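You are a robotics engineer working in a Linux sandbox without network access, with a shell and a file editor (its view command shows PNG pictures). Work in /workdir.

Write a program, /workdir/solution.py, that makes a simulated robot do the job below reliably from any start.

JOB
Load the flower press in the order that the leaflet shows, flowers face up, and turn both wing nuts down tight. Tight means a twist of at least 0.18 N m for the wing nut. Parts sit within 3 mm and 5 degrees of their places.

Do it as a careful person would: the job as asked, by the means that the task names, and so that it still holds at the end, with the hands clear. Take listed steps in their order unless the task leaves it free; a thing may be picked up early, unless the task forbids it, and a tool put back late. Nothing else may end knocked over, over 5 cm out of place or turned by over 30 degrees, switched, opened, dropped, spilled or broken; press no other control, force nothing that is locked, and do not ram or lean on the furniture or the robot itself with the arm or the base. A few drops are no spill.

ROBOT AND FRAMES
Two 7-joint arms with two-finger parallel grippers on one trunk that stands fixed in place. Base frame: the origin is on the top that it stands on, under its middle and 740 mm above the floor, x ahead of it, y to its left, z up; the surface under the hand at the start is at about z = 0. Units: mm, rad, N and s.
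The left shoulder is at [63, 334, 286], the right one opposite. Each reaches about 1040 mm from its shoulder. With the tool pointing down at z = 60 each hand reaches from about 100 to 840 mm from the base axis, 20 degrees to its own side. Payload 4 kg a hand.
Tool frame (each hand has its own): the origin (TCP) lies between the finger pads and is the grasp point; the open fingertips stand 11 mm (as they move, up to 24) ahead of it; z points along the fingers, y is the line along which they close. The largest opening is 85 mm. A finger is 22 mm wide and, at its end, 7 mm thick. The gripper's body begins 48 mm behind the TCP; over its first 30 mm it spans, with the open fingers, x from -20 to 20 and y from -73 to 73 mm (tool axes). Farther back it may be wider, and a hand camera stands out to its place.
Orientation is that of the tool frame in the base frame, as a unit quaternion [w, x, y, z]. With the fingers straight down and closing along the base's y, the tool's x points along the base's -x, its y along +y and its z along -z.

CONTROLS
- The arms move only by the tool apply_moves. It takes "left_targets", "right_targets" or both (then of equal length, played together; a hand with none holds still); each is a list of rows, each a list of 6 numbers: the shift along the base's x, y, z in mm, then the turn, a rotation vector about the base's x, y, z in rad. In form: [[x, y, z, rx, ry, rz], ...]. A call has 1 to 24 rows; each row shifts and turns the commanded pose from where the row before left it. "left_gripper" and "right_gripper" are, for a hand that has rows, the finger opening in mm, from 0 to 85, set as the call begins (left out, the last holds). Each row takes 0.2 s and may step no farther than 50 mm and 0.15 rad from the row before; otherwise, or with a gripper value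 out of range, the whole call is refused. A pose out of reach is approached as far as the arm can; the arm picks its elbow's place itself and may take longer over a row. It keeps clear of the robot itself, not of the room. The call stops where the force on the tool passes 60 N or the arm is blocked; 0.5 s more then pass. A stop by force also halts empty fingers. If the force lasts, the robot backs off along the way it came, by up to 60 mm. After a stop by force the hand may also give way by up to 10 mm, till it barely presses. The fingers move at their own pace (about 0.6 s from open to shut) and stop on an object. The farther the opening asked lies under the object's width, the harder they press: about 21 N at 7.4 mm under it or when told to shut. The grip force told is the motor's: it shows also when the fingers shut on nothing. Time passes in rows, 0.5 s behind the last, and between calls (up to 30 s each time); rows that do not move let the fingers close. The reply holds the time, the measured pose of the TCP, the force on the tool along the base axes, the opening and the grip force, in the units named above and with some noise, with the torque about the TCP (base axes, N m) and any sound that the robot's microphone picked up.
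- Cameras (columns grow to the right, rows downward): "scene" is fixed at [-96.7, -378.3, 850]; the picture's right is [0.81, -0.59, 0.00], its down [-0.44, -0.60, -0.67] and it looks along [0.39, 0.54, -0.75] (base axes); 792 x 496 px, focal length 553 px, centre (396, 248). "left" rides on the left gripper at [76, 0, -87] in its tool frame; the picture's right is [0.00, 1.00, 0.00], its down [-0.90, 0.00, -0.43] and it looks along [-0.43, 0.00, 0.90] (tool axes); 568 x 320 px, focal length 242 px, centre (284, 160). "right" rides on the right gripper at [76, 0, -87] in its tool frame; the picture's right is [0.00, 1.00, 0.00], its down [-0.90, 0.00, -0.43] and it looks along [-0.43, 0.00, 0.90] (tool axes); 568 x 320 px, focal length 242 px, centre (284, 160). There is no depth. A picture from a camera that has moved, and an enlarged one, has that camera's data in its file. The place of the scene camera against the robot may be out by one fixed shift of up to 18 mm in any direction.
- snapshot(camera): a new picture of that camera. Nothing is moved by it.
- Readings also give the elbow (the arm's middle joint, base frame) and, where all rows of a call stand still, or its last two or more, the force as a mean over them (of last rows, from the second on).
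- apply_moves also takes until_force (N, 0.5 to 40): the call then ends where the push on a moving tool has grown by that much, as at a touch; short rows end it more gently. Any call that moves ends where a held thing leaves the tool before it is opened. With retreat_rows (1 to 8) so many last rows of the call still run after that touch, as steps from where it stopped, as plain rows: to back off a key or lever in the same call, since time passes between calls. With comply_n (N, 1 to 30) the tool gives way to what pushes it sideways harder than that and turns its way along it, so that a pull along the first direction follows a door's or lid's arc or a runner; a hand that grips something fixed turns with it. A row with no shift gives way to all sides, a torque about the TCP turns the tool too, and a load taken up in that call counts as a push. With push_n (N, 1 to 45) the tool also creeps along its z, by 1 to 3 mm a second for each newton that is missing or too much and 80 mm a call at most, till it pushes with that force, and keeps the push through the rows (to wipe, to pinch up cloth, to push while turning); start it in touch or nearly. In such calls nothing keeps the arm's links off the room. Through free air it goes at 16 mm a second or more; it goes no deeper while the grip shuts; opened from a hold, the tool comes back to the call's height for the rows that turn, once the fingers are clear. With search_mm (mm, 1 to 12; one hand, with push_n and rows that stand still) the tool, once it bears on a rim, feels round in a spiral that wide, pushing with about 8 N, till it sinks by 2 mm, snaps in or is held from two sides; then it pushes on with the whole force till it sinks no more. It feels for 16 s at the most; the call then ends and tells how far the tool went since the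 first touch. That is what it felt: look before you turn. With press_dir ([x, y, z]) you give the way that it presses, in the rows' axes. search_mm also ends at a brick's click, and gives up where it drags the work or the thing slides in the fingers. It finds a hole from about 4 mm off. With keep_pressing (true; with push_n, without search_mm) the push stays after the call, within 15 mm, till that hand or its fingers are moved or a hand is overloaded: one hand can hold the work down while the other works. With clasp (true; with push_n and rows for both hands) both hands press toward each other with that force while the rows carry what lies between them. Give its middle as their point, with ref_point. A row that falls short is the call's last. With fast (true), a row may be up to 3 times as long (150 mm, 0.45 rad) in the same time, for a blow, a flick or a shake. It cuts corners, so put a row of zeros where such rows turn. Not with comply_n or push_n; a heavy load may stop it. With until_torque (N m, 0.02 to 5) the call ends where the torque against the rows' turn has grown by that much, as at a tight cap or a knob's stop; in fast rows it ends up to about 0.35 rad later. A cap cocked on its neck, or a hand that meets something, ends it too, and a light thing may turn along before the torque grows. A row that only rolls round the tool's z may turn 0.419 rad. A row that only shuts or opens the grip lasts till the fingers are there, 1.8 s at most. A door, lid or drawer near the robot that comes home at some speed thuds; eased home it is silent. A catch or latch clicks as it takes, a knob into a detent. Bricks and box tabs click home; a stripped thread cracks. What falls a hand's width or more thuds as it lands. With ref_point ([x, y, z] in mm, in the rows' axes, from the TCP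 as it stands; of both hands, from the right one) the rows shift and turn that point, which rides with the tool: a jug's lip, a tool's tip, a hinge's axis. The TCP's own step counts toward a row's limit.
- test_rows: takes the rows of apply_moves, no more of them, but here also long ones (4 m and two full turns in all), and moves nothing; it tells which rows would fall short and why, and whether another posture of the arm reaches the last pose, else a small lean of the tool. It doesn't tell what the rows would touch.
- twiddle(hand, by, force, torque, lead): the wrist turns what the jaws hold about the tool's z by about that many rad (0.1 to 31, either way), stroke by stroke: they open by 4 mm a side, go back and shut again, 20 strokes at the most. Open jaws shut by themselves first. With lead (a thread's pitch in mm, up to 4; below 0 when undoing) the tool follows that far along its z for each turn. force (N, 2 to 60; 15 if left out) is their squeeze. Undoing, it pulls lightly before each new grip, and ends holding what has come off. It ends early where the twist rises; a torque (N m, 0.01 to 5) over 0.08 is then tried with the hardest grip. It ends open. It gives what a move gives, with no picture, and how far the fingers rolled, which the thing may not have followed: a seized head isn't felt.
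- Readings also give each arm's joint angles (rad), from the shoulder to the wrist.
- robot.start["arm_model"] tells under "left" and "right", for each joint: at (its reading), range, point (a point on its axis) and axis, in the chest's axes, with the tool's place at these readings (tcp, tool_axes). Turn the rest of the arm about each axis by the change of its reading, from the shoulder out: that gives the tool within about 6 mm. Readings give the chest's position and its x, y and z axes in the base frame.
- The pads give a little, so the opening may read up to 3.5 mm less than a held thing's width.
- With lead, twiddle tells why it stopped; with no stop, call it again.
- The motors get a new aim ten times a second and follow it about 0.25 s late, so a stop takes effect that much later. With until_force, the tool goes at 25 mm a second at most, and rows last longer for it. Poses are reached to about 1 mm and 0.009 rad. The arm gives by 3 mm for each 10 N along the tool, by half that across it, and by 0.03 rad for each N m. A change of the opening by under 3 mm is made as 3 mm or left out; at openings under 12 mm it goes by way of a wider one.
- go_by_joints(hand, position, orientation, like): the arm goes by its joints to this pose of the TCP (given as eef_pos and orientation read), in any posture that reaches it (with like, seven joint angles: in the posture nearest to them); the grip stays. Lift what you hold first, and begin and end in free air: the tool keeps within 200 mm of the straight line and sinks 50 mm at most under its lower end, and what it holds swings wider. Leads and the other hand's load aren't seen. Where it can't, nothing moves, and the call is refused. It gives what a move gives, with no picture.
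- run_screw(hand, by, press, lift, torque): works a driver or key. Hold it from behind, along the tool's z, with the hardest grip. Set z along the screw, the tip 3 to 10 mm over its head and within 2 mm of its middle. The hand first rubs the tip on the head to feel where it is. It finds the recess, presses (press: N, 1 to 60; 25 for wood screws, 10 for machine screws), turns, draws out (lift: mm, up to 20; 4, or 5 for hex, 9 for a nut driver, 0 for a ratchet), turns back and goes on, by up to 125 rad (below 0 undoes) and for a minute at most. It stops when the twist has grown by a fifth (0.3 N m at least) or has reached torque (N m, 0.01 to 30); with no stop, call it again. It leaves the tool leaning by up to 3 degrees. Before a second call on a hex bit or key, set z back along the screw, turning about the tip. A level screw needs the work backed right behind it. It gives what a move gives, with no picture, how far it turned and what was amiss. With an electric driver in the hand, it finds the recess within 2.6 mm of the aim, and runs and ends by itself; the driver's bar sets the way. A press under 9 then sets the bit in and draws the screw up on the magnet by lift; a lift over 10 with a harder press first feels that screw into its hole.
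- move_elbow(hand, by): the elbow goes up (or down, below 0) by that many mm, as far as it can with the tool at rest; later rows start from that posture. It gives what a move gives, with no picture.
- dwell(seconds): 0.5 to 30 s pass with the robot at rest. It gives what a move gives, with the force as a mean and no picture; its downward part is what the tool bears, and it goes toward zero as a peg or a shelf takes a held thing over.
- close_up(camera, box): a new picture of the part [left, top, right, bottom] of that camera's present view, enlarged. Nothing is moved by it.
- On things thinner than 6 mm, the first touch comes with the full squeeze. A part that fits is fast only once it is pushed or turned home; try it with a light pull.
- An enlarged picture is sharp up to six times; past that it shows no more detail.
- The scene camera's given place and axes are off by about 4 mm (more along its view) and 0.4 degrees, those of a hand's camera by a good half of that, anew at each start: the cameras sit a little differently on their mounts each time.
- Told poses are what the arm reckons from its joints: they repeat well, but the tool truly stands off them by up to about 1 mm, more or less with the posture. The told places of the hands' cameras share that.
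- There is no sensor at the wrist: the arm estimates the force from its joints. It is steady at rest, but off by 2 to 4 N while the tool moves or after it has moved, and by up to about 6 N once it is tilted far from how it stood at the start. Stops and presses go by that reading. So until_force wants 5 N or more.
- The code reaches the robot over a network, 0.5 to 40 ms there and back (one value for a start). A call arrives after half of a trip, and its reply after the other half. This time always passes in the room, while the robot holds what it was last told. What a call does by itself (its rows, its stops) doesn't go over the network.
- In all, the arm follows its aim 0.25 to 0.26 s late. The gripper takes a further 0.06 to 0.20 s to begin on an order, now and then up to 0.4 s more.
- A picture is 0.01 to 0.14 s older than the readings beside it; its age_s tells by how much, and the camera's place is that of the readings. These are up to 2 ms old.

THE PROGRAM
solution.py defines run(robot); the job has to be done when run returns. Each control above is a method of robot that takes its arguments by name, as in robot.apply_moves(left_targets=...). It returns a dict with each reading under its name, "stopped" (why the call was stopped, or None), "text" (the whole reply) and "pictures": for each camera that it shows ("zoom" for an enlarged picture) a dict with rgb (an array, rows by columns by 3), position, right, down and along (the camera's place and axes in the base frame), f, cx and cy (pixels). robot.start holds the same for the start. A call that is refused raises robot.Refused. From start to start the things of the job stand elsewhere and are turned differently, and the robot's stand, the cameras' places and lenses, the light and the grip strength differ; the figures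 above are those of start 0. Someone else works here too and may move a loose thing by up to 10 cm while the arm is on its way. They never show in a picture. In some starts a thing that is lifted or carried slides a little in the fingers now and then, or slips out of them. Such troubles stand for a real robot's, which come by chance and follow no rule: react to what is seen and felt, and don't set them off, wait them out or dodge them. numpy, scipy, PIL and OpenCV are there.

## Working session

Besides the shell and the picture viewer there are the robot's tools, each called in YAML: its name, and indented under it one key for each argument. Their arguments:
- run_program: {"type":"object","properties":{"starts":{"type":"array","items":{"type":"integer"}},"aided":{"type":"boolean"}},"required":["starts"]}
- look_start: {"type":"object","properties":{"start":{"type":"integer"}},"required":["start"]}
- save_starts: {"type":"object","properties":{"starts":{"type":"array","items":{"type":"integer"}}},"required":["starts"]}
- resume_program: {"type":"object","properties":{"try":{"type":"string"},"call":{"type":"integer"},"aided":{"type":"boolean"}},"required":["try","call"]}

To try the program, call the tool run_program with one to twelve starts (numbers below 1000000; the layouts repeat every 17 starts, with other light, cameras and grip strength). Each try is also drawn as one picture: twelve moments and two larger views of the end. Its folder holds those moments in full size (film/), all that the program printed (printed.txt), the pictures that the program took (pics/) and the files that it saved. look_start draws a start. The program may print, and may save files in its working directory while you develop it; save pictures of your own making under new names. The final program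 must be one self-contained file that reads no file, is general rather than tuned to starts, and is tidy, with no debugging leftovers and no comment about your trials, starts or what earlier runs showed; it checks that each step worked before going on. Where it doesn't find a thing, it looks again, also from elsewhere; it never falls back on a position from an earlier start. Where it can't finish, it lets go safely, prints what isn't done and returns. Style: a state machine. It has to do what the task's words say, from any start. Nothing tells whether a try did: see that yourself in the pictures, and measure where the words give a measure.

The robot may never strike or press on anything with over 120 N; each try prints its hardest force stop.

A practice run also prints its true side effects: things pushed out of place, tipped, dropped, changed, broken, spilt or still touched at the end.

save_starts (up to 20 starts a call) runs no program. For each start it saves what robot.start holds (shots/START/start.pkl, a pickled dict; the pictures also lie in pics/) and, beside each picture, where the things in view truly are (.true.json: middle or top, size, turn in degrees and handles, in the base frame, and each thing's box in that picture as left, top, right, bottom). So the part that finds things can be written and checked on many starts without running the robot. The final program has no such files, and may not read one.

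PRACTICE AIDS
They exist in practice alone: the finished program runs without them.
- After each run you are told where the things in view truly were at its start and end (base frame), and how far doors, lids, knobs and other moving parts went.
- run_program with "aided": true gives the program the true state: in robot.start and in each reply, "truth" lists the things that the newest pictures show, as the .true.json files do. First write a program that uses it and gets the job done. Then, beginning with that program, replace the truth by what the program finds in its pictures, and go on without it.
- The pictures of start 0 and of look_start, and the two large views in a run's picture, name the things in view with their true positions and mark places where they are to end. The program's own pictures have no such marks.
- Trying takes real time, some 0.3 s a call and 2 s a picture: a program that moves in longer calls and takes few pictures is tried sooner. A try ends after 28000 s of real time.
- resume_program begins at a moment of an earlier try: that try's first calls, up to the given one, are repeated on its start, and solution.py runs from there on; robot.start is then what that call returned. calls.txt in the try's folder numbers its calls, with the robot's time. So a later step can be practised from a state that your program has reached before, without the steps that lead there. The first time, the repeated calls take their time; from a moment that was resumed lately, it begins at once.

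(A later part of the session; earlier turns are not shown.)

```bash
cd /workdir && cat dev/p1_base.py dev/p2_arms.py
```

```text
"""Load a flower press in the leaflet's order and tighten its two wing nuts.

The file has five parts: the kit's measures, the arms, the pictures, finding things, and the
state machine that does the job. Lengths are in mm, angles in rad, poses are 4 x 4 matrices.
"""
import collections
import contextlib
import copy
import itertools
from dataclasses import dataclass
from typing import Callable

import cv2
import numpy as np
from scipy.spatial.transform import Rotation


# ---------------------------------------------------------------------------------------------
# Rigid frames
# ---------------------------------------------------------------------------------------------

DOWN = np.diag([1.0, -1.0, -1.0, 1.0])


def shift(x, y, z):
    pose = np.eye(4)
    pose[:3, 3] = x, y, z
    return pose


def turn(x, y, z):
    pose = np.eye(4)
    pose[:3, :3] = cv2.Rodrigues(np.array([x, y, z], float))[0]
    return pose


def nudge(step):
    """The pose of six numbers: a shift, then a rotation vector."""
    return shift(*step[:3]) @ turn(*step[3:])


def grid(*axes):
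    """All points that these coordinates make."""
    return np.array(list(itertools.product(*axes)), float)


def inverse(pose):
    result = np.eye(4)
    result[:3, :3] = pose[:3, :3].T
    result[:3, 3] = -pose[:3, :3].T @ pose[:3, 3]
    return result


def apply(pose, points):
    return np.asarray(points, float) @ pose[:3, :3].T + pose[:3, 3]


def difference(goal, start):
    """The shift and the rotation vector, in base axes, that lead from one pose to another."""
    spin = Rotation.from_matrix(goal[:3, :3] @ start[:3, :3].T).as_rotvec()
    return np.r_[goal[:3, 3] - start[:3, 3], spin]


def moved(pose, step):
    """The pose shifted and turned, in base axes, about its own origin."""
    result = turn(*step[3:]) @ pose
    result[:3, 3] = pose[:3, 3] + step[:3]
    return result


def raised(pose, height):
    return shift(0, 0, height) @ pose


def wrap(angle, period=2 * np.pi):
    return (angle + period / 2) % period - period / 2


def heading(pose):
    """The yaw of a thing that lies about flat, or of a tool that points down or ahead."""
    up = 1 if pose[2, 2] > 0.5 else -1
    return np.arctan2(pose[1, 0] - up * pose[0, 1], pose[0, 0] + up * pose[1, 1])


def tilt(pose):
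    return np.arccos(np.clip(pose[2, 2], -1, 1))


def flat_pose(x, y, z, yaw):
    return shift(x, y, z) @ turn(0, 0, yaw)


def tool_pose(x, y, z, yaw, lean=0.0):
    """Fingers down, the camera's side toward yaw; a positive lean lifts the camera."""
    return flat_pose(x, y, z, yaw) @ DOWN @ turn(0, lean, 0)


def either_way(pose):
    """A part looks and fits the same after half a turn."""
    return [pose, pose @ turn(0, 0, np.pi)]


def aligned(pose, other):
    return max(either_way(pose), key=lambda way: way[:3, 0] @ other[:3, 0])


def first(items):
    return items[0]


class Trouble(Exception):
    """A step did not work, and the state machine has to look at things anew."""


# ---------------------------------------------------------------------------------------------
# The arms
# ---------------------------------------------------------------------------------------------

SIDES = ("left", "right")
FULL_OPENING = 85.0
FINGER_HALF_WIDTH = 11.0
ROW_SHIFT, ROW_TURN, ROW_ROLL = 42.0, 0.14, 0.2
ROWS_PER_CALL, ROWS_PER_LEG = 24, 7
FREE_HEIGHT = 350.0
STILL = [0.0] * 6
TOUCH_FORCE = 6.0
SAG, GIVE_WAY = 0.3, 0.06
ROUGHLY = 45.0

# The hand camera's nominal place on the tool; its axes are the picture's right, down and along.
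CAMERA_MOUNT = np.array([[0.0, -0.9021, -0.4314, 76.0],
                         [1.0, 0.0, 0.0, 0.0],
                         [0.0, -0.4314, 0.9021, -87.0],
                         [0.0, 0.0, 0.0, 1.0]])

# The table's mat lies a little turned against the robot. Walls stand along its right and far edges.
MAT_AXES, MAT_SIZE = turn(0, 0, 0.2), np.array([780.0, 1055.0])
MAT_CORNER = (-40.0, -505.0)

# Where a hand waits, out of the other's way, with its camera over its half of the table.
WAITING = {"left": tool_pose(270, 570, 440, 1.75, 0.0), "right": tool_pose(330, -260, 450, -1.4, 0.2)}


def fingertip(opening):
    """How far the fingertips stand ahead of the TCP; they swing on links of 57 mm."""
    return np.sqrt(57.15 ** 2 - (opening / 2 - 5.2) ** 2) - 32.3


def row_count(step, pace):
    return max(1, int(np.ceil(max(np.linalg.norm(step[:3]) / pace, np.linalg.norm(step[3:]) / ROW_TURN))))


def split(step, pace):
    """Equal rows that make up a step."""
    count = row_count(step, pace)
    return [step / count] * count


def capsule(start, end, radius, count):
    """Balls (x, y, z, radius) along a line."""
    return np.c_[np.linspace(start, end, count), np.full(count, float(radius))]


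def gap(balls, others):
    if not len(balls) or not len(others):
        return np.inf
    distance = np.linalg.norm(balls[:, None, :3] - others[None, :, :3], axis=2)
    return (distance - balls[:, None, 3] - others[None, :, 3]).min()


def hand_balls(opening):
    """The fingers, the gripper, the hand camera and the wrist's housing, in the tool frame."""
    balls = [(0, 0, -68, 36), (0, 0, -105, 42), (0, 0, -145, 42), (84, 0, -102, 26),
             (56, 24, -165, 27), (56, -24, -165, 27)]
    for side in (-1, 1):
        balls += [(0, side * (opening / 2 + 8), 0, 13), (0, side * (opening / 2.4 + 18), -28, 19),
                  (0, side * (opening / 5 + 34), -58, 22)]
    return np.array(balls, float)


MAST = np.vstack([capsule((-8, 0, 5), (-8, 0, 40), 52, 2), capsule((-90, 0, 105), (55, 0, 105), 31, 6),
                  capsule((0, 0, 115), (-190, 0, 900), 22, 22)])


class Arm:
    """One arm: what it can reach, and the moves that it makes."""

    def __init__(self, rig, side):
        self.rig, self.side = rig, side
        model = rig.robot.start["arm_model"][side]
        points = np.array(model["point"]) + rig.reading["chest position"]
        self.sign = -np.sign(model["axis"][0][2])
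        self.shoulder = np.r_[points[0, :2], points[1, 2]]
        self.upper = np.linalg.norm(points[3] - points[1])
        self.fore = np.linalg.norm(points[5] - points[3])
        self.wrist_to_tool = np.linalg.norm(np.subtract(model["tcp"], model["point"][5]))
        self.column = capsule(self.shoulder * [1, 1, 0.1], self.shoulder, 48, 13)
        self.mount = CAMERA_MOUNT
        self.calibrated = False
        self.load = np.zeros((0, 4))

    @property
    def other(self):
        return self.rig.arms[SIDES[self.side == "left"]]

    def read(self, name):
        return self.rig.reading[f"{self.side}_{name}"]

    @property
    def pose(self):
        pose = shift(*self.read("eef_pos"))
        pose[:3, :3] = Rotation.from_quat(np.roll(self.read("orientation"), -1)).as_matrix()
        return pose

    @property
    def opening(self):
        return self.read("opening")

    # What is in reach

    def wrist(self, pose):
        return pose[:3, 3] - pose[:3, 2] * self.wrist_to_tool

    def posture(self, pose):
        """The joint angles and the elbow's place for a pose, with the elbow up."""
        way = self.wrist(pose) - self.shoulder
        bearing, out = np.arctan2(way[1], way[0]), np.hypot(way[0], way[1])
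        bend = np.arccos(np.clip((way @ way - self.upper ** 2 - self.fore ** 2) / (2 * self.upper * self.fore), -1, 1))
        lift = np.arctan2(out, way[2]) - np.arctan2(self.fore * np.sin(bend), self.upper + self.fore * np.cos(bend))
        rest = (turn(0, -lift - bend, 0) @ turn(0, 0, -bearing) @ pose)[:3, :3] * [-1, -1, 1]
        joints = np.array([-self.sign * bearing, lift, 0.0, bend, self.sign * np.arctan2(rest[1, 2], rest[0, 2]),
                           tilt(rest), self.sign * np.arctan2(rest[2, 1], -rest[2, 0])])
        elbow = self.shoulder + self.upper * np.r_[np.sin(lift) * np.array([np.cos(bearing), np.sin(bearing)]),
                                                   np.cos(lift)]
        return joints, elbow

    def limbs(self, pose, elbow):
        wrist = self.wrist(pose)
        return np.vstack([capsule(self.shoulder, elbow, 48, 8), capsule(elbow, wrist, 46, 6),
                          capsule(wrist, apply(pose, (0, 0, -150)), 42, 4)])

    @staticmethod
    def hand(pose, opening, load):
        balls = np.vstack([hand_balls(opening), load])
        return np.c_[apply(pose, balls[:, :3]), balls[:, 3]]

    def body(self, with_hand=True):
        """Balls that cover the arm as it stands now."""
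        limbs = np.vstack([self.column, self.limbs(self.pose, np.array(self.read("elbow")))])
        return np.vstack([limbs, self.hand(self.pose, self.opening, self.load)]) if with_hand else limbs[:-4]

    def waiting_body(self):
        pose = WAITING[self.side]
        return np.vstack([self.column, self.limbs(pose, self.posture(pose)[1]),
                          self.hand(pose, FULL_OPENING, self.load)]) + (0, 0, 0, 15)

    def strain(self, pose, opening=60.0, load=None):
        """Near 0 for an easy pose; it passes 1 where joints run out or the arm comes too close to something."""
        joints, elbow = self.posture(pose)
        limbs = self.limbs(pose, elbow)
        load = self.load if load is None else load
        hand = self.hand(pose, opening, load)
        fixed = np.vstack([MAST, self.rig.furniture, self.other.waiting_body()])
        moving = np.vstack([limbs[2:], hand])
        room = min(gap(moving, fixed), gap(hand, np.vstack([self.column, limbs[:6]])),
                   np.min(self.rig.margins(moving[:, :3])[:, 1:3] - moving[:, 3:]))
        # The robot keeps itself clear of its own body, but not what it carries.
        load_room = gap(hand[len(hand) - len(load):], np.vstack([fixed, self.column]))
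        height = (hand[:6, 2] - hand[:6, 3]).min()
        shares = [(abs(joints[0]) - 1.9) / 0.7, (joints[3] - 2.25) / 0.23, (0.9 - joints[3]) / 0.5,
                  (abs(joints[4]) - 0.8) / 0.9, (0.45 - joints[5]) / 0.33, (joints[5] - 1.8) / 0.19,
                  (abs(joints[6]) - 2.4) / 0.52, (30 - room) / 32, (28 - load_room) / 8, (55 - height) / 30]
        return float(np.sum(np.maximum(shares, 0) ** 2))

    # Moves

    def command(self, rows, opening=None, **options):
        """Play rows, in as many calls as they need. Returns why they stopped, or None."""
        if opening is not None:
            options[f"{self.side}_gripper"] = float(opening)
        for index in range(0, len(rows), ROWS_PER_CALL):
            chunk = [[float(value) for value in row] for row in rows[index:index + ROWS_PER_CALL]]
            reply = self.rig.call("apply_moves", **{f"{self.side}_targets": chunk}, **options)
            if reply["stopped"]:
                return reply["stopped"]
        return None

    def check(self, stopped):
        """An empty hand's stop for a lost load only means that its fingers had touched something."""
        if stopped and (len(self.load) or "left the tool" not in stopped):
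            raise Trouble(f"the {self.side} hand {stopped.split(';')[0]}")

    def line(self, goal, pace=ROW_SHIFT, opening=None, **options):
        return self.command(split(difference(goal, self.pose), pace), opening, **options)

    def error(self, goal):
        """How far the tool is off a pose, with a turn counted as the shift it makes 100 mm away."""
        step = difference(goal, self.pose)
        return np.hypot(np.linalg.norm(step[:3]), 100 * np.linalg.norm(step[3:]))

    def reach(self, goal, pace=ROW_SHIFT, opening=None, within=6.0):
        """A straight move through free air that has to arrive, corrected until it is close enough."""
        for _ in range(4):
            self.check(self.line(goal, pace, opening))
            if self.error(goal) < within:
                return
        if self.error(goal) > max(within, 2.5):
            raise Trouble(f"the {self.side} hand falls short by {self.error(goal):.0f} mm")

    def feel_down_to(self, goal, pace=5.0):
        """Go slowly toward a pose until something is touched. Returns the height still missing."""
        self.line(goal, pace, until_force=TOUCH_FORCE)
        return self.pose[2, 3] - goal[2, 3]

    def set_fingers(self, opening):
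        self.command([STILL], opening)
        return self.opening

    def roll(self, angle, push=None):
        """Turn the tool about the vertical. Under a push it also gives way to the side force that it feels."""
        count = int(np.ceil(abs(angle) / ROW_ROLL))
        rows = [[0, 0, 0, 0, 0, angle / count] for _ in range(count)]
        if push:
            give = GIVE_WAY * np.array(self.read("wrist_force")[:2])
            self.check(self.command([[*give, 0, 0, 0, 0]] + rows, push_n=push, keep_pressing=True))
        else:
            self.check(self.command(rows))

    def ease_off(self):
        """Take back a push, so that the tool does not plunge when its fingers open."""
        self.command([[0, 0, np.clip(SAG * self.read("wrist_force")[2], 0.1, 10), 0, 0, 0], STILL])

    def rise_to(self, height):
        pose = self.pose
        if pose[2, 3] < height - 3:
            self.line(raised(pose, height - pose[2, 3]), pace=25.0)

    def raise_elbow(self):
        """Turning the tool swings the elbow aside, where it could meet the leaflet or a wall."""
        for _ in range(2):
            if np.linalg.norm(self.posture(self.pose)[1] - self.read("elbow")) > 55:
                self.rig.call("move_elbow", hand=self.side, by=200.0)

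    def arc(self, start, goal, bulge, hump):
        """Poses, a row apart, that swing the wrist round the shoulder and keep the last joint off its stop."""
        def spread(pose):
            way = self.wrist(pose) - self.shoulder
            bearing, yaw = np.arctan2(way[1], way[0]), heading(pose)
            lean = difference(inverse(tool_pose(0, 0, 0, yaw)) @ pose, np.eye(4))[3:]
            return np.r_[bearing, np.hypot(way[0], way[1]), pose[2, 3], wrap(yaw - bearing), lean]

        def gather(share):
            bearing, out, height, roll, *lean = source + share * (target - source)
            swell = np.sin(np.pi * share)
            pose = tool_pose(0, 0, 0, bearing + roll) @ turn(*lean)
            pose[:2, 3] = (self.shoulder[:2] + (out + bulge * swell) * np.array([np.cos(bearing), np.sin(bearing)])
                           + pose[:2, 2] * self.wrist_to_tool)
            pose[2, 3] = height + hump * swell ** 0.7
            return pose

        source, target = spread(start), spread(goal)
        if abs(source[3]) > 2.2:
            stop = -self.sign * np.sign(self.read("joint angles")[6]) * np.pi
            source[3] = wrap(source[3] - stop) + stop
        count = 1
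        while True:
            poses = [gather(share) for share in np.linspace(0, 1, count + 1)]
            excess = max(row_count(difference(b, a), ROW_SHIFT) for a, b in zip(poses, poses[1:]))
            if excess <= 1:
                return poses[1:]
            count += max(1, count // 5)

    def follow(self, poses, opening):
        """Pass through poses in short calls, with the elbow kept up. Tells whether the tool kept to them."""
        for index in range(0, len(poses), ROWS_PER_LEG):
            self.raise_elbow()
            leg = [self.pose] + poses[index:index + ROWS_PER_LEG]
            rows = [row for a, b in zip(leg, leg[1:]) for row in split(difference(b, a), 1.15 * ROW_SHIFT)]
            self.check(self.command(rows, opening))
            if self.error(leg[-1]) > 60:
                return False
        self.raise_elbow()
        return True

    def go_by_joints(self, goal):
        quaternion = np.roll(Rotation.from_matrix(goal[:3, :3]).as_quat(), 1)
        try:
            self.rig.call("go_by_joints", hand=self.side, position=goal[:3, 3].tolist(),
                          orientation=quaternion.tolist(), like=self.posture(goal)[0].tolist())
        except self.rig.robot.Refused as refusal:
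            raise Trouble(f"the {self.side} hand has no way there: {refusal}") from None

    def travel(self, goal, opening=None, within=6.0):
        """Go to a pose above the things on the table, by the easiest of a few arcs."""
        start, ways = self.pose, []
        ends = max(self.strain(start, self.opening), self.strain(goal, self.opening))
        for bulge, hump in ((0, 0), (0, 70), (70, 0), (-70, 0), (70, 70), (-70, 70), (0, 170), (120, 170), (0, 280)):
            poses = self.arc(start, goal, bulge, hump)
            worst = max(self.strain(pose, self.opening) for pose in poses)
            ways.append((worst + (abs(bulge) + hump) / 500, poses))
            if worst < ends + 0.2:
                break
        if not self.follow(min(ways, key=first)[1], opening):
            self.rise_to(FREE_HEIGHT)
            self.go_by_joints(raised(goal, max(0, FREE_HEIGHT - goal[2, 3])))
        if self.error(goal) > within:
            self.reach(goal, opening=opening, within=within)

    def withdraw(self):
        goal = WAITING[self.side]
        if self.error(goal) > ROUGHLY:
            self.rise_to(130)
            self.travel(goal, None if len(self.load) else FULL_OPENING, ROUGHLY)


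class Rig:
    """The robot, its newest readings, and what stands in the arms' way."""

    def __init__(self, robot):
        self.robot = robot
        self.reading = robot.start
        self.furniture = np.zeros((0, 4))
        self.mat_corner = np.array(MAT_CORNER)
        self.mat_tones = {}
        self.arms = {side: Arm(self, side) for side in SIDES}

    def margins(self, points):
        """How far points lie inside the mat's near, right, far and left edges."""
        inside = apply(inverse(MAT_AXES), points)[..., :2] - self.mat_corner
        return np.concatenate([inside, MAT_SIZE - inside], axis=-1)

    def on_mat(self, points):
        return self.margins(points).min(axis=-1) > 15

    def call(self, control, **arguments):
        reply = getattr(self.robot, control)(**arguments)
        if "clock" in reply:
            self.reading = reply
        return reply
```

```bash
cd /workdir && cat dev/p3_kit.py dev/p6_grips.py dev/p7_bench.py
```

```text
# ---------------------------------------------------------------------------------------------
# The kit. A part's frame lies in the middle of its underside, with x along its length.
# ---------------------------------------------------------------------------------------------

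@dataclass(frozen=True)
class Kind:
    name: str
    length: float
    width: float
    height: float
    hole: float = 0.0
    colour: str = ""
    marks: str = ""
    spots: tuple = ()

    @property
    def half(self):
        return np.array([self.length, self.width, self.height]) / 2


BASE = Kind("press base", 204, 80, 16, 0, "orange")
VENT = Kind("vent card", 190, 54, 4, 5.5, "pale")
VIOLET = Kind("violet blotter", 190, 54, 4, 5.5, "pale", "violet", (-44, 0, 44))
FELT = Kind("felt pad", 190, 54, 4, 5.5, "green")
DAISY = Kind("daisy blotter", 190, 54, 4, 5.5, "pink", "pale", (-44, 0, 44))
BOARD = Kind("top board", 204, 58, 12, 5.0, "orange", "pale", (-41, 41))
NUT = Kind("wing nut", 39, 14.8, 9.5, 4.0, "gold")
WINGS = Kind("toppled wing nut", 6, 39, 3.3)
KNOB = Kind("knob", 28, 28, 34)

LAYERS = (VENT, VIOLET, FELT, DAISY, VENT, BOARD)
ENDS = (-1, 1)
POST_X, POST_RADIUS, POST_TOP = 80.0, 4.0, 59.0
STACK_TOP = BASE.height + sum(kind.height for kind in LAYERS)
REST_HEIGHT, LEVEL = 12.0, 0.07
NUT_FLAT, FLANGE_TOP, NUT_MIDDLE, WING_TIP = np.pi / 8, 2.4, 7.0, 15.5
THREAD_PITCH, THREAD_START = 1.25, 55.4


@dataclass(eq=False)
class Thing:
    kind: Kind
    pose: np.ndarray
    face_up: bool = True
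    likeness: float = 1.0

    @property
    def place(self):
        return self.pose[:3, 3]

    @property
    def on_rest(self):
        return self.kind in LAYERS and tilt(self.pose) < LEVEL and abs(self.place[2] - REST_HEIGHT) < 2.5

    @property
    def backed(self):
        """Whether it lies flat on something that leaves the fingertips no room below it."""
        return tilt(self.pose) < LEVEL and not self.on_rest

    def solid(self, margin=0.0):
        """The corners of the thing's box."""
        corners = grid(*[(-half - margin, half + margin) for half in self.kind.half])
        return apply(self.pose, corners + (0, 0, self.kind.height / 2))

    def distance(self, points):
        """From points to the thing's box."""
        inside = apply(inverse(self.pose), points) - (0, 0, self.kind.height / 2)
        return np.linalg.norm(np.maximum(np.abs(inside) - self.kind.half, 0), axis=-1)


def same(thing, other):
    """Whether two sightings are of one thing."""
    way = np.r_[thing.place[:2] - other.place[:2], 0]
    near = np.linalg.norm(way) < 28 if thing.kind is NUT else other.distance(other.place + way) < 20
    return near and thing.kind.colour == other.kind.colour


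# The leaflet's frame lies in the middle of its lower edge, x to the reader's right, y away from them.
LEAFLET_WIDTH, LEAFLET_HEIGHT, LEAFLET_SLOPE = 420.0, 297.0, 1.1


def on_leaflet(across, up, depth=(0,)):
    """Points of the sheet, in the leaflet's frame."""
    return apply(turn(LEAFLET_SLOPE, 0, 0), grid(across, up, depth))


def leaflet_balls(pose):
    points = on_leaflet(np.linspace(-195, 195, 12), np.linspace(12, LEAFLET_HEIGHT - 12, 9), (-8,))
    return np.c_[apply(pose, points), np.full(len(points), 26.0)]


def leaflet_solid(pose):
    sheet = on_leaflet((-LEAFLET_WIDTH / 2 - 8, LEAFLET_WIDTH / 2 + 8), (0, LEAFLET_HEIGHT))
    return apply(pose, np.vstack([sheet, sheet * (1, 1.4, 0)]))


# ---------------------------------------------------------------------------------------------
# Choosing a hand, a grip and places to look from
# ---------------------------------------------------------------------------------------------

# How high the fingertips stand over a gripped thing's underside.
NUT_TIPS, BACKED_TIPS, CARD_TIPS = 5.0, -1.2, -4.8

# Openings of the fingers that pass a nut's wings, and that pass its hub but not its flange.
WINGS_CLEAR, HUB_CLEAR = 47.0, 18.3


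@dataclass(frozen=True)
class Grip:
    arm: Arm
    along: float
    yaw: float
    lean: float
    opening: float

    def hold(self, thing):
        """The tool's pose in the thing's frame, with the fingertips at most brushing the table."""
        kind = thing.kind
        lowest = NUT_TIPS if kind is NUT else BACKED_TIPS if kind is BOARD or thing.backed else CARD_TIPS
        hold = (tool_pose(self.along, 0, lowest + FINGER_HALF_WIDTH * np.sin(self.lean), self.yaw, self.lean)
                @ shift(0, 0, -fingertip(kind.width)))
        tips = apply(thing.pose @ hold, finger_outline(kind.width))
        return raised(hold, max(0.0, BACKED_TIPS - tips[:, 2].min()))

    def pose(self, thing, above=0.0):
        return thing.pose @ raised(self.hold(thing), above)


def finger_outline(opening):
    """Points round both fingers, the tips' first."""
    return np.array([(x, side * (opening / 2 + y), fingertip(opening) - height)
                     for height, thickness in ((0, 7), (8, 9), (16, 13), (30, 19), (45, 25)) for side in (-1, 1)
                     for y in (0, thickness) for x in (-FINGER_HALF_WIDTH, 0, FINGER_HALF_WIDTH)])


def load_balls(kind, hold):
    """Small balls round the edge of a held thing, in the tool frame."""
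    points = apply(inverse(hold), border(kind, 0, kind.height / 2))
    return np.c_[points, np.full(len(points), 3.0)]


def easiest(arm, places, hold, kind):
    """Of the poses that a held thing may be given, the one that the arm reaches best, as (strain, pose)."""
    load = load_balls(kind, hold)
    return min(((arm.strain(place @ hold, kind.width + 14, load), place) for place in places), key=first)


def easiest_stroke(arm, post):
    """The yaw at which a clockwise half turn on a post is best begun, as (strain, yaw)."""
    yaws = np.arange(24) * np.pi / 12
    poses = [tool_pose(post[0], post[1], post[2] + 18, yaw) for yaw in yaws]
    strains = np.array([arm.strain(pose, WINGS_CLEAR) for pose in poses])
    last_joint = np.array([arm.posture(pose)[0][6] for pose in poses])
    strains += 10 * (np.abs(last_joint - np.roll(last_joint, 1)) > np.pi)
    strokes = np.array([np.roll(strains, back) for back in range(-1, 13)])
    return min(zip(strokes.max(axis=0) + 0.2 * strokes.mean(axis=0), yaws))


def clutter(views, points):
    """The share of some points under which even the clearest picture shows more than the bare mat."""
    labels = [view.colours_at(points) for view in views]
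    return min([np.mean(seen > LABEL["mat"]) for seen in labels if np.all(seen != UNSEEN)], default=0.0)


def choose_grip(arms, thing, obstacles, goal_strain, views=(), failed=()):
    """The grip that is easiest at the thing and at its goal and leaves the fingers room, as (cost, grip)."""
    kind, best = thing.kind, (np.inf, None)
    if kind is NUT:
        choices = itertools.product(arms, (0,), (-NUT_FLAT, np.pi - NUT_FLAT), (0,), (40, 32, 26))
    elif kind is WINGS:
        choices = itertools.product(arms, (0,), (0,), (0,), (53, 48, 44))
    else:
        choices = itertools.product(arms, (0, -12, 12, -24, 24), (0, np.pi), (0, 0.2, 0.35, 0.5, 0.65),
                                    (kind.width + 14, kind.width + 9, kind.width + 5))
    for grip in itertools.starmap(Grip, choices):
        cost = (4.0 if thing.backed and kind is not BOARD else 0.8) * grip.lean + abs(grip.along) / 50
        cost += 0.4 * (grip.along * np.cos(grip.yaw) < -5 - 100 * grip.lean ** 2)
        cost += max(0, kind.width + 14 - grip.opening) / 25
        cost += np.linalg.norm(thing.place - grip.arm.shoulder) / 1500
        cost += sum(0.4 * (other.along == grip.along) + 0.2 * (other.opening == grip.opening)
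                    for other in failed if other.arm is grip.arm)
        if cost >= best[0]:
            continue
        pose = grip.pose(thing)
        cost += 0.1 * abs(wrap(heading(pose) - heading(grip.arm.pose)))
        fingers = apply(pose, finger_outline(grip.opening))
        room = min([other.distance(fingers).min() for other in obstacles], default=np.inf)
        cost += max(0.0, 4 - room) ** 2 / 8 + 2 * clutter(views, fingers[:12]) + grip.arm.strain(pose, grip.opening)
        if cost < best[0]:
            cost += 0.3 * grip.arm.strain(raised(pose, 120), grip.opening) + goal_strain(grip.arm, grip.hold(thing))
        if cost < best[0]:
            best = cost, grip
    return best


def wings_of(nut):
    """A toppled nut's wing tips, as a thing to grip; its x is the way that the nut's top points."""
    return Thing(WINGS, flat_pose(*apply(nut.pose, (0, 0, WING_TIP))[:2], max(nut.place[2] - 11, 0.0),
                                  np.arctan2(nut.pose[1, 2], nut.pose[0, 2])))


def turned_over(thing):
    """The same layer, described with its other face up."""
    return Thing(thing.kind, thing.pose @ shift(0, 0, thing.kind.height) @ DOWN)


def way_out(thing, obstacles):
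    """The sideways shift that takes a card downhill, or else to where it has most room."""
    def room(way):
        edges = apply(thing.pose, grid(np.linspace(-80, 80, 9), (-27, 27), (0,))) + way
        return min(np.mean(np.minimum(other.distance(edges), 15)) for other in obstacles) - 5 * way[2]

    return max((side * 40 * thing.pose[:3, 1] for side in ENDS), key=room) * (1, 1, 0)


def viewpoints(arm, pose, ahead, aside):
    """Two easy poses a good way apart, if possible one to each side of this one; the nearer comes first."""
    axes, pairs = turn(0, 0, heading(pose)), []
    both_sides = (-aside, aside), (aside - 10, aside + 45), (10 - aside, -45 - aside)
    for sides, up, back in itertools.product(both_sides, (0, 50), (0, 30, 60, 90)):
        poses = [shift(*apply(axes, (ahead - back, side, up))) @ pose for side in sides]
        cost = 0.8 * bool(sum(sides)) + up / 100 + back / 120
        pairs.append((cost + sum(arm.strain(each, arm.opening) for each in poses), poses))
    return sorted(min(pairs, key=first)[1], key=arm.error)


def hover_pose(arm, point):
    """An easy pose of the tool at a point, not far from its present yaw."""
    poses = [tool_pose(*point, yaw, lean) for yaw in np.arange(12) * np.pi / 6 for lean in (0.0, 0.3)]
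    return min(poses, key=lambda pose: arm.strain(pose) + 0.1 * np.linalg.norm(difference(pose, arm.pose)[3:]))


# ---------------------------------------------------------------------------------------------
# What is known about the table
# ---------------------------------------------------------------------------------------------

MOVED = 20.0


class Bench:
    """The press, what it holds so far, and the loose things as they were last seen."""

    def __init__(self, rig):
        self.rig = rig
        self.leaflet = None
        self.press, self.press_known = None, False
        self.layers = 0
        self.nuts = {}
        self.loose = []
        self.spare_vent = np.zeros(3)
        self.bare = np.zeros(table_points(0).shape[:2], np.uint8)

    @property
    def top(self):
        return LAYERS[self.layers - 1] if self.layers else BASE

    @property
    def height(self):
        return BASE.height + sum(kind.height for kind in LAYERS[:self.layers])

    @property
    def wanted(self):
        return (LAYERS + (NUT,))[self.layers]

    @property
    def seat(self):
        """Where the next layer belongs."""
        return raised(self.press, self.height)

    def post(self, end):
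        """The middle of a post's top."""
        return apply(self.press, (end * POST_X, 0, POST_TOP))

    def block(self, length, width, height, x=0.0):
        return Thing(Kind("block", length, width, height), self.press @ shift(x, 0, 0))

    def obstacles(self, thing):
        """What the fingers must not meet when they take this thing."""
        others = [other for other in self.loose if other.likeness > 0.6 and not same(other, thing)]
        knobs = [Thing(KNOB, other.pose) for other in others if other.kind is BOARD]
        posts = [self.block(40, 40, 72, end * POST_X) if end in self.nuts else self.block(8, 8, POST_TOP, end * POST_X)
                 for end in ENDS]
        knobs += [Thing(KNOB, raised(self.seat, -BOARD.height))] * (self.top is BOARD)
        return others + knobs + posts + [Thing(BASE, self.press), self.block(BASE.length, BOARD.width, self.height)]

    def candidates(self):
        """The loose things that may be the next part. A violet blotter on its face looks like a vent card."""
        things = [thing for thing in self.loose if thing.kind is self.wanted]
        plain = [thing for thing in self.loose if thing.kind is VENT and thing.likeness > 0.6]
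        if self.wanted is VIOLET and len(plain) > 1 and not any(thing.likeness > 0.6 for thing in things):
            plain.sort(key=lambda thing: np.linalg.norm(thing.place - self.spare_vent))
            things += [Thing(VIOLET, thing.pose, False, thing.likeness if rank else 0.4)
                       for rank, thing in enumerate(plain)]
        return [thing for thing in things if thing.likeness > 0.6 and self.in_press(thing)] or things

    def in_press(self, thing):
        """Whether a rough sighting may be of a layer on the stack."""
        if self.press is None or thing.kind is NUT:
            return False
        offset = inverse(self.press) @ aligned(thing.pose, self.press)
        return abs(offset[0, 3]) < 60 and abs(offset[1, 3]) < 38 and abs(heading(offset)) < 0.25

    def post_under(self, nut):
        """The end whose post a nut sits on, or None."""
        return next((end for end in ENDS if np.all(np.abs(self.post(end) - nut.place) < (7, 7, 16))), None)

    def note_room(self, views):
        """Find the walls and the leaflet, which the arms have to keep off."""
        self.rig.mat_corner[1] = min(self.rig.mat_corner[1], find_mat_edge(views))
        pose = find_leaflet(views)
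        if pose is not None:
            self.leaflet, self.rig.furniture = pose, leaflet_balls(pose)

    def clean(self, view):
        """A picture less the leaflet, whose drawings look like the parts."""
        return view if self.leaflet is None else view.without(leaflet_solid(self.leaflet))

    def sight_press(self, views, least):
        """The press's rough pose, if some picture shows it well enough."""
        matches = [(find_press(self.clean(view), self.top, self.height), view) for view in views]
        (score, pose), _ = max(matches, key=lambda match: match[0][0] * match[1].trust)
        if score < least:
            return None
        return pose if self.press is None else aligned(pose, self.press)

    def off_press(self, pose):
        """How far the posts of a press at this pose are from where they are known to be."""
        return max(np.linalg.norm(apply(pose, (end * POST_X, 0, POST_TOP)) - self.post(end)) for end in ENDS)

    def fit_press(self, views, guess):
        if self.top is BOARD:
            return fit_shape(views, PRESS_SHAPE, [guess], (2, 2, 0, 0, 0, 0.02))
        if self.layers:
            stack = [Thing(VENT, raised(guess, height)).solid(1.0) for height in (BASE.height, self.height - 4)]
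            views = [view.without(np.vstack(stack)) for view in views]
        fit = fit_edges(views, outline_of(BASE), guess, ON_TABLE)
        return fit_edges(views, outline_of(BASE), self.press, UNMOVED, 3.0) if self.off_press(fit.pose) < 3 else fit

    def press_gone(self, views):
        """Whether a hand's camera shows bare mat where the press was."""
        points = apply(self.press, border(BASE, -8, BASE.height))
        return any(np.sum(view.colours_at(points) == LABEL["mat"]) > 3 for view in views if view.arm)

    def measure_press(self, views):
        """Measure the press where it was, or else where it now seems to be. Tells whether it has stayed."""
        fit, gone = self.fit_press(views, self.press), self.press_gone(views)
        seen = self.sight_press(views, 0.6) if gone or fit.support < 0.85 else None
        if seen is not None and (gone or self.off_press(seen) < 3 * MOVED):
            fit = max(fit, self.fit_press(views, seen), key=lambda each: each.support + 0.05 * (each is fit))
        log('press', fit.support, fit.doubt, fit.pose[:3, 3], np.degrees(heading(fit.pose)), seen is not None and self.off_press(seen), gone)  #DBG
        if gone and not fit.sound and seen is None:
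            self.press_known = False
            raise Trouble("the press is not where it was")
        pose = fit.pose if fit.sound else seen if gone else self.press
        stayed, self.press = self.off_press(pose) < MOVED, pose
        return stayed

    def is_loose(self, thing):
        """False for what is not needed any more, lies off the mat, or is only a sight of the press."""
        if thing.kind not in LAYERS[self.layers:] + (NUT,) or not self.rig.on_mat(thing.place):
            return False
        return thing.kind is self.wanted or not self.in_press(thing)

    def sight_nuts(self, view):
        """The wing nuts on the table and, once the top board is on, those that lie on it."""
        if self.top is not BOARD:
            return find_nuts(view)
        stack = self.block(BOARD.length, BOARD.width, POST_TOP + NUT_MIDDLE)
        on_top = [nut for nut in find_nuts(view, STACK_TOP + 4) if stack.distance(nut.place) < 8]
        return on_top + find_nuts(view.without(stack.solid()))

    def note(self, views):
        """Bring the press and the loose things up to date with some pictures."""
        if not self.press_known or self.press_gone(views):
            seen = self.sight_press(views, 0.75)
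            log('sight press', self.press_known, seen is not None and seen[:3, 3])  #DBG
            if seen is not None:
                self.press, self.press_known = seen, True
        posts = [self.block(44, 44, 80, end * POST_X).solid() for end in self.nuts]
        views = [self.clean(view).without(*posts) for view in views]
        things = [thing for thing in self.loose if not any(view.covers(thing) for view in views)]
        for view in views:
            labels = view.colours_at(table_points(0))
            self.bare[labels != UNSEEN] = labels[labels != UNSEEN] <= LABEL["mat"]
            for thing in find_layers(view) + self.sight_nuts(view):
                thing.likeness *= view.trust
                things.append(thing)
        self.loose = []
        for thing in sorted(filter(self.is_loose, things), key=lambda thing: -thing.likeness):
            if not any(same(thing, other) for other in self.loose):
                self.loose.append(thing)
        kinds = [thing.kind for thing in self.loose]
        if VIOLET in kinds and VENT in kinds:
            self.spare_vent = self.loose[kinds.index(VENT)].place

    def forget(self, thing):
        self.loose = [other for other in self.loose if not same(other, thing)]

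    def free_spot(self, arm, pose):
        """A pose of the tool, given near the origin, moved along the table to where hand and load have room."""
        points = table_points(0)
        room = cv2.distanceTransform(self.bare * self.rig.on_mat(points), cv2.DIST_L2, 3) * RASTER
        balls = arm.hand(pose, FULL_OPENING, arm.load)
        balls, spots = balls[balls[:, 2] - balls[:, 3] < 50], []
        for (x, y, _), yaw in itertools.product(points[::4, ::4][room[::4, ::4] > 30], 2 * HALF_TURN[::2]):
            spot = flat_pose(x, y, 0, yaw)
            cells = np.int32((apply(spot, balls[:, :3]) - points[0, 0]) @ MAT_AXES[:3, 1::-1] / RASTER + 0.5)
            least = np.min(room[tuple(np.clip(cells, 0, np.subtract(room.shape, 1)).T)] - balls[:, 3])
            spots.append((max(0, 30 - least) / 12 + np.linalg.norm(spot[:2, 3] - arm.pose[:2, 3]) / 800, spot @ pose))
        if not spots:
            raise Trouble("there is no free place on the table")
        return min(sorted(spots, key=first)[:600], key=lambda spot: spot[0] + arm.strain(spot[1]))[1]

    def seated(self, thing):
        """Whether a layer lies on the stack face up. Off a post it would be far more askew than this."""
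        miss = difference(aligned(thing.pose, self.press), self.seat)
        return thing.face_up and np.all(np.abs(miss) < (11, 11, 9, 0.1, 0.1, 0.1))

    def left_to_do(self):
        steps = [f"the {kind.name} is not in the press" for kind in LAYERS[self.layers:]]
        return steps + ["a wing nut is not tight"] * (len(ENDS) - sum(self.nuts.values()))
```

```bash
cd /workdir && sed -n 1,300p dev/p8_job.py
```

```text
# ---------------------------------------------------------------------------------------------
# The job
# ---------------------------------------------------------------------------------------------

CARRY_HEIGHT = 88.0
LOOKOUTS = [(x, y, 230.0) for y in (-300, -40, 220, 460) for x in (200, 420)]
PROBES = ((0, 0), (2, 0), (-2, 0), (0, 1.6), (0, -1.6))
DRAG_OPENING, DRAG_PUSH = 14.0, 14.0
HANDOVER, HANDOVER_GAP = (400.0, 0.0, 350.0), 30.0
RIGHTING_LEAN = 1.2
MOST_VISITS, MOST_STROKES = 12, 24

# A nut is turned under a push that holds the press on the mat up to well over the twist asked for.
START_PUSH, HOLDING_PUSH = 12.0, 30.0
COARSE_STEP, FINE_STEP = 0.4, 0.12
SOME_TWIST, AMPLE_TWIST = 0.12, 0.32
PRESS_FOLLOWS = 0.06


class Job:
    """The state machine: each state is a method that does one step, checks it and returns the next state."""

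    def __init__(self, robot):
        self.rig = Rig(robot)
        self.bench = Bench(self.rig)
        self.arm = self.rig.arms["left"]
        self.thing = None
        self.grip = None
        self.hold = None
        self.views = []
        self.failed = []
        self.end = None
        self.nut_height = None
        self.stroke_yaw = None
        self.strokes = 0
        self.twists = collections.defaultdict(list)
        self.lookouts = itertools.cycle(LOOKOUTS)

    def run(self):
        state, visits = self.begin, collections.Counter()
        while state:
            step = self.bench.layers, tuple(self.bench.nuts.items()), self.strokes, state.__name__
            visits[step] += 1
            if visits[step] > MOST_VISITS * (2 if state in (self.choose, self.look_around, self.examine) else 1):
                print(f"Giving up: '{state.__name__}' keeps failing.")
                break
            log('STATE', state.__name__)  #DBG
            try:
                state = state()
            except (Trouble, self.rig.robot.Refused) as trouble:
                print(f"Setback: {trouble}")
                state = self.recover
        self.leave()

    # Helpers

    def use(self, arm):
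        """Make an arm the working one, with the other out of its way."""
        self.arm = arm
        arm.other.withdraw()
        return arm

    def look(self, thing=None):
        """A picture by the working hand; an enlarged one, if it is of a nut."""
        if thing is not None and thing.kind is NUT:
            return look_closely(self.arm, apply(thing.pose, (0, 0, NUT_MIDDLE)), 64)
        return look(self.rig, self.arm)

    def measure(self, views):
        """Measure the chosen thing where it lies."""
        thing, kind = self.thing, self.thing.kind
        if kind is NUT:
            fit = settle_nut(views, measure_nut(views, apply(thing.pose, (0, 0, NUT_MIDDLE))))
            thing.face_up = tilt(fit.pose) < 0.9
        else:
            fit = settle_layer(views, kind, measure_layer(views, thing))
            share = face_shown(views, kind, fit.pose)
            thing.face_up = share > 0.5
            fit.support *= not 0.2 < share < 0.65
        log('measure', kind.name, fit.support, fit.doubt, fit.pose[:3, 3], np.degrees([heading(fit.pose), tilt(fit.pose)]), thing.face_up)  #DBG
        if not fit.sound:
            raise Trouble(f"the {kind.name} is not where it seemed to be")
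        thing.pose = fit.pose

    def failed_at(self, thing):
        """The grips that have not worked on a thing where it lies now."""
        return [grip for place, grip in self.failed if np.linalg.norm((place - thing.place)[:2]) < 25]

    def plan_grip(self, thing, arms, views=()):
        bench = self.bench
        strokes = {arm: self.plan_stroke(arm)[0] if thing.kind is NUT else 0.0 for arm in arms}

        def goal_strain(arm, hold):
            if thing.kind in LAYERS and thing.face_up:
                return easiest(arm, either_way(bench.seat), hold, thing.kind)[0]
            return strokes[arm]

        failed = self.failed_at(thing)
        obstacles = bench.obstacles(self.thing if thing.kind is WINGS else thing)
        cost, grip = choose_grip(arms, thing, obstacles, goal_strain, views, failed)
        return cost + 3 * (1 - thing.likeness) + len(failed), grip, thing

    def plan_stroke(self, arm, ends=None):
        """The post on which this arm turns a nut best, as (strain, yaw, end)."""
        ends = ends or [end for end in ENDS if end not in self.bench.nuts]
        return min((*easiest_stroke(arm, self.bench.post(end)), end) for end in ends)

    def close_on(self, arm, kind):
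        """Grip a thing. At a nut the fingers first feel down to its flange, so that they hold all of its hub."""
        if kind is NUT:
            arm.set_fingers(HUB_CLEAR)
            z0 = arm.pose[2, 3]  #DBG
            arm.feel_down_to(raised(arm.pose, -9), pace=2.0)
            log('flange', z0, arm.pose[2, 3], arm.opening, arm.read('wrist_force'))  #DBG
        if not -3.5 < arm.set_fingers(0) - kind.width < 1.8:
            raise Trouble(f"the fingers did not close on the {kind.name} as they should")

    def take(self, part, grip):
        """Lower the open fingers round the chosen thing, or a part of it, then grip and lift it."""
        arm, thing = self.arm, self.thing
        arm.reach(grip.pose(part, 22), within=1.0)
        missing = arm.feel_down_to(grip.pose(part))
        if missing > 2.5 and part.kind in LAYERS:
            # Spreading the fingers nudges a close neighbour aside.
            arm.set_fingers(min(grip.opening + 20, FULL_OPENING))
            arm.set_fingers(grip.opening)
            log('spread', missing)  #DBG
            missing = arm.feel_down_to(grip.pose(part))
        log('down', missing, arm.error(grip.pose(part)))  #DBG
        if missing > (6.0 if part.kind in LAYERS else 2.0):
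            raise Trouble(f"a finger meets something beside the {part.kind.name}")
        self.close_on(arm, part.kind)
        self.set_hold(inverse(thing.pose) @ arm.pose)
        self.bench.forget(thing)
        arm.reach(raised(arm.pose, CARRY_HEIGHT - part.solid()[:, 2].min()), pace=20.0)

    def carried(self):
        """The held thing, where it is now."""
        return Thing(self.thing.kind, self.arm.pose @ inverse(self.hold))

    def set_hold(self, hold):
        self.hold = hold
        self.arm.load = np.zeros((0, 4)) if hold is None else load_balls(self.thing.kind, hold)

    def check_hold(self, view):
        """Measure anew how the held thing lies in the fingers. Returns how far it has slid."""
        held = self.carried()
        if self.arm.opening < held.kind.width - 5:
            raise Trouble(f"the {held.kind.name} has left the fingers")
        if held.kind is NUT:
            fit = fit_shape([view], NUT_SHAPE, [held.pose], (1, 0.5, 0, 0, 0, 0.03))
            log('nut hold', fit.support, inverse(self.arm.pose) @ fit.pose[:, 3])  #DBG
            if fit.support < 0.72:
                # Before wood the brass shows too faintly; the opening alone tells that the hub is held.
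                return 0.0
        else:
            fit = measure_layer([view], held, IN_HAND)
        slip = inverse(held.pose) @ fit.pose
        if fit.doubt > 0.33 and abs(slip[0, 3]) < 3.5:
            # With only the far end in sight, the place along the length is better known from the pick.
            slip[0, 3] = 0.0
        slide = np.abs(Thing(held.kind, slip).solid() - Thing(held.kind, np.eye(4)).solid()).max()
        log('hold', fit.support, fit.doubt, slide, difference(inverse(held.pose) @ fit.pose, np.eye(4)))  #DBG
        if fit.support < 0.6:
            raise Trouble(f"the {held.kind.name} does not lie well in the fingers")
        self.set_hold(inverse(slip) @ self.hold)
        return slide

    def let_go(self):
        self.arm.set_fingers(max(self.arm.opening + 13, WINGS_CLEAR))
        self.set_hold(None)

    def set_down(self, pose):
        """Bring the tool to a pose from above, and let go."""
        self.arm.travel(raised(pose, CARRY_HEIGHT))
        self.arm.feel_down_to(raised(pose, -1))
        self.let_go()

    def note_nut(self, end):
        """A nut is, or is about to be, on a post. It may have caught the thread, so it must not be lifted."""
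        self.set_hold(None)
        self.bench.nuts[end] = False
        self.end, self.nut_height, self.strokes = end, THREAD_START, 0
        self.twists.clear()

    def tool_at_nut(self, place, yaw):
        return tool_pose(*place[:2], self.nut_height + NUT_TIPS + fingertip(NUT.width), yaw)

    # States: getting to know the table

    def begin(self):
        pictures = self.rig.robot.start["pictures"]
        self.bench.note_room([View(pictures[name], self.rig, self.rig.arms.get(name)) for name in pictures])
        for arm in self.rig.arms.values():
            arm.rise_to(FREE_HEIGHT + 30)
        return self.survey

    def survey(self):
        for arm in (self.arm, self.arm.other):
            arm.withdraw()
        views = [look(self.rig, arm) for arm in (None, *self.rig.arms.values())]
        self.bench.note_room(views)
        self.bench.note(views)
        log('survey', self.bench.press is not None and self.bench.press[:3, 3], *[(t.kind.name[:4], t.place[:2].round().tolist(), round(float(t.likeness), 2), bool(t.face_up)) for t in self.bench.loose])  #DBG
        return self.choose

    def look_around(self):
        """Something is missing: look from the next of several places over the table."""
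        point = next(self.lookouts)
        arm = self.use(min(self.rig.arms.values(), key=lambda arm: arm.strain(hover_pose(arm, point))))
        arm.travel(hover_pose(arm, point), FULL_OPENING, ROUGHLY)
        self.bench.note([look(self.rig), self.look()])
        return self.choose

    def calibrate(self):
        """Find how a hand's camera sits on its mount, from views all round the empty base."""
        bench = self.bench
        arm = self.use(next(arm for arm in (self.arm, self.arm.other) if not arm.calibrated))
        poses = [tool_pose(*bench.press[:2, 3], 165, heading(bench.press) + eighth * np.pi / 4) for eighth in range(8)]
        poses = sorted(poses, key=arm.strain)[:max(3, sum(arm.strain(pose) < 0.6 for pose in poses))]
        if arm.strain(poses[-1]) < 1.5:
            poses.sort(key=lambda pose: arm.posture(pose)[0][6] * -np.sign(arm.read("joint angles")[6]))
            views = []
            for index in np.unique(np.linspace(0, len(poses) - 1, 4).round().astype(int)):
                arm.travel(poses[index], FULL_OPENING, ROUGHLY)
                views.append(self.look())
            seen = bench.sight_press(views[-1:], 0.6)
            fit = fit_edges(views, outline_of(BASE), bench.press if seen is None else seen, ON_TABLE, calibrate=True)
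            log('calibrate', arm.side, len(views), fit.support, fit.doubt, fit.pose[:3, 3], difference(fit.mount, CAMERA_MOUNT) * [1, 1, 1, 1e3, 1e3, 1e3])  #DBG
            if not fit.sound:
                bench.press_known = False
                raise Trouble("the pictures of the base do not agree")
            arm.mount, bench.press = fit.mount, fit.pose
        arm.calibrated = True
        return self.choose

    def choose(self):
        """Decide what comes next, and with which hand."""
        bench, arms = self.bench, self.rig.arms.values()
        if not bench.left_to_do():
            return None
        if not bench.press_known:
            return self.look_around
        if not all(arm.calibrated for arm in arms):
            return self.calibrate
        if not all(bench.nuts.values()):
            return self.return_to_nut
        if not bench.candidates():
            return self.look_around
        cost, self.grip, self.thing = min((self.plan_grip(thing, arms) for thing in bench.candidates()), key=first)
        log('choose', self.thing.kind.name, self.thing.place, self.thing.face_up, cost, self.grip.arm.side, self.grip.along, self.grip.yaw, self.grip.lean, self.grip.opening)  #DBG
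        return self.examine

    # States: taking a part

    def examine(self):
        """Look at the chosen thing from near by, since it may have been moved."""
        arm, bench = self.use(self.grip.arm), self.bench
        self.failed.append((self.thing.place, self.grip))
        arm.travel(raised(self.grip.pose(self.thing), 150), self.grip.opening, ROUGHLY)
        bench.forget(self.thing)
        bench.note([self.look()])
        there = [thing for thing in bench.candidates() if same(thing, self.thing)]
        if not there:
            return self.choose if bench.candidates() else self.survey
        self.thing, self.views = there[0], []
        for viewpoint in viewpoints(arm, raised(self.grip.pose(self.thing), 100), 0, 45):
            arm.travel(viewpoint, within=ROUGHLY)
            self.views.append(self.look(self.thing))
        self.measure(self.views)
        self.failed.pop()
        thing, tries = self.thing, len(self.failed_at(self.thing))
        if thing.kind is NUT and (end := bench.post_under(thing)):
            if end not in bench.nuts:
                self.note_nut(end)
            return self.survey
        if thing.kind is NUT:
            return self.pick if thing.face_up else self.right_nut
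        if bench.seated(thing):
            return self.count_layer
        if bench.layers and bench.seated(Thing(thing.kind, thing.pose)):
            raise Trouble("that is only the card on top of the stack")
        askew = abs(thing.pose[2, 1]) > 0.17
        return self.drag if thing.kind is not BOARD and askew != (tries % 3 == 2) else self.pick

    def pick(self):
        arm, thing = self.arm, self.thing
        cost, grip, _ = self.plan_grip(thing, [arm], self.views)
        log('pick', cost, grip.along, grip.yaw, grip.lean, grip.opening)  #DBG
        self.failed.append((thing.place, grip))
        arm.travel(raised(grip.pose(thing), 100), grip.opening)
        arm.reach(grip.pose(thing, 42))
        self.measure(self.views + [self.look(thing)])
        self.take(thing, grip)
        self.check_hold(self.look(self.carried()))
        self.failed.pop()
        if thing.kind is NUT:
            return self.bring_nut
```

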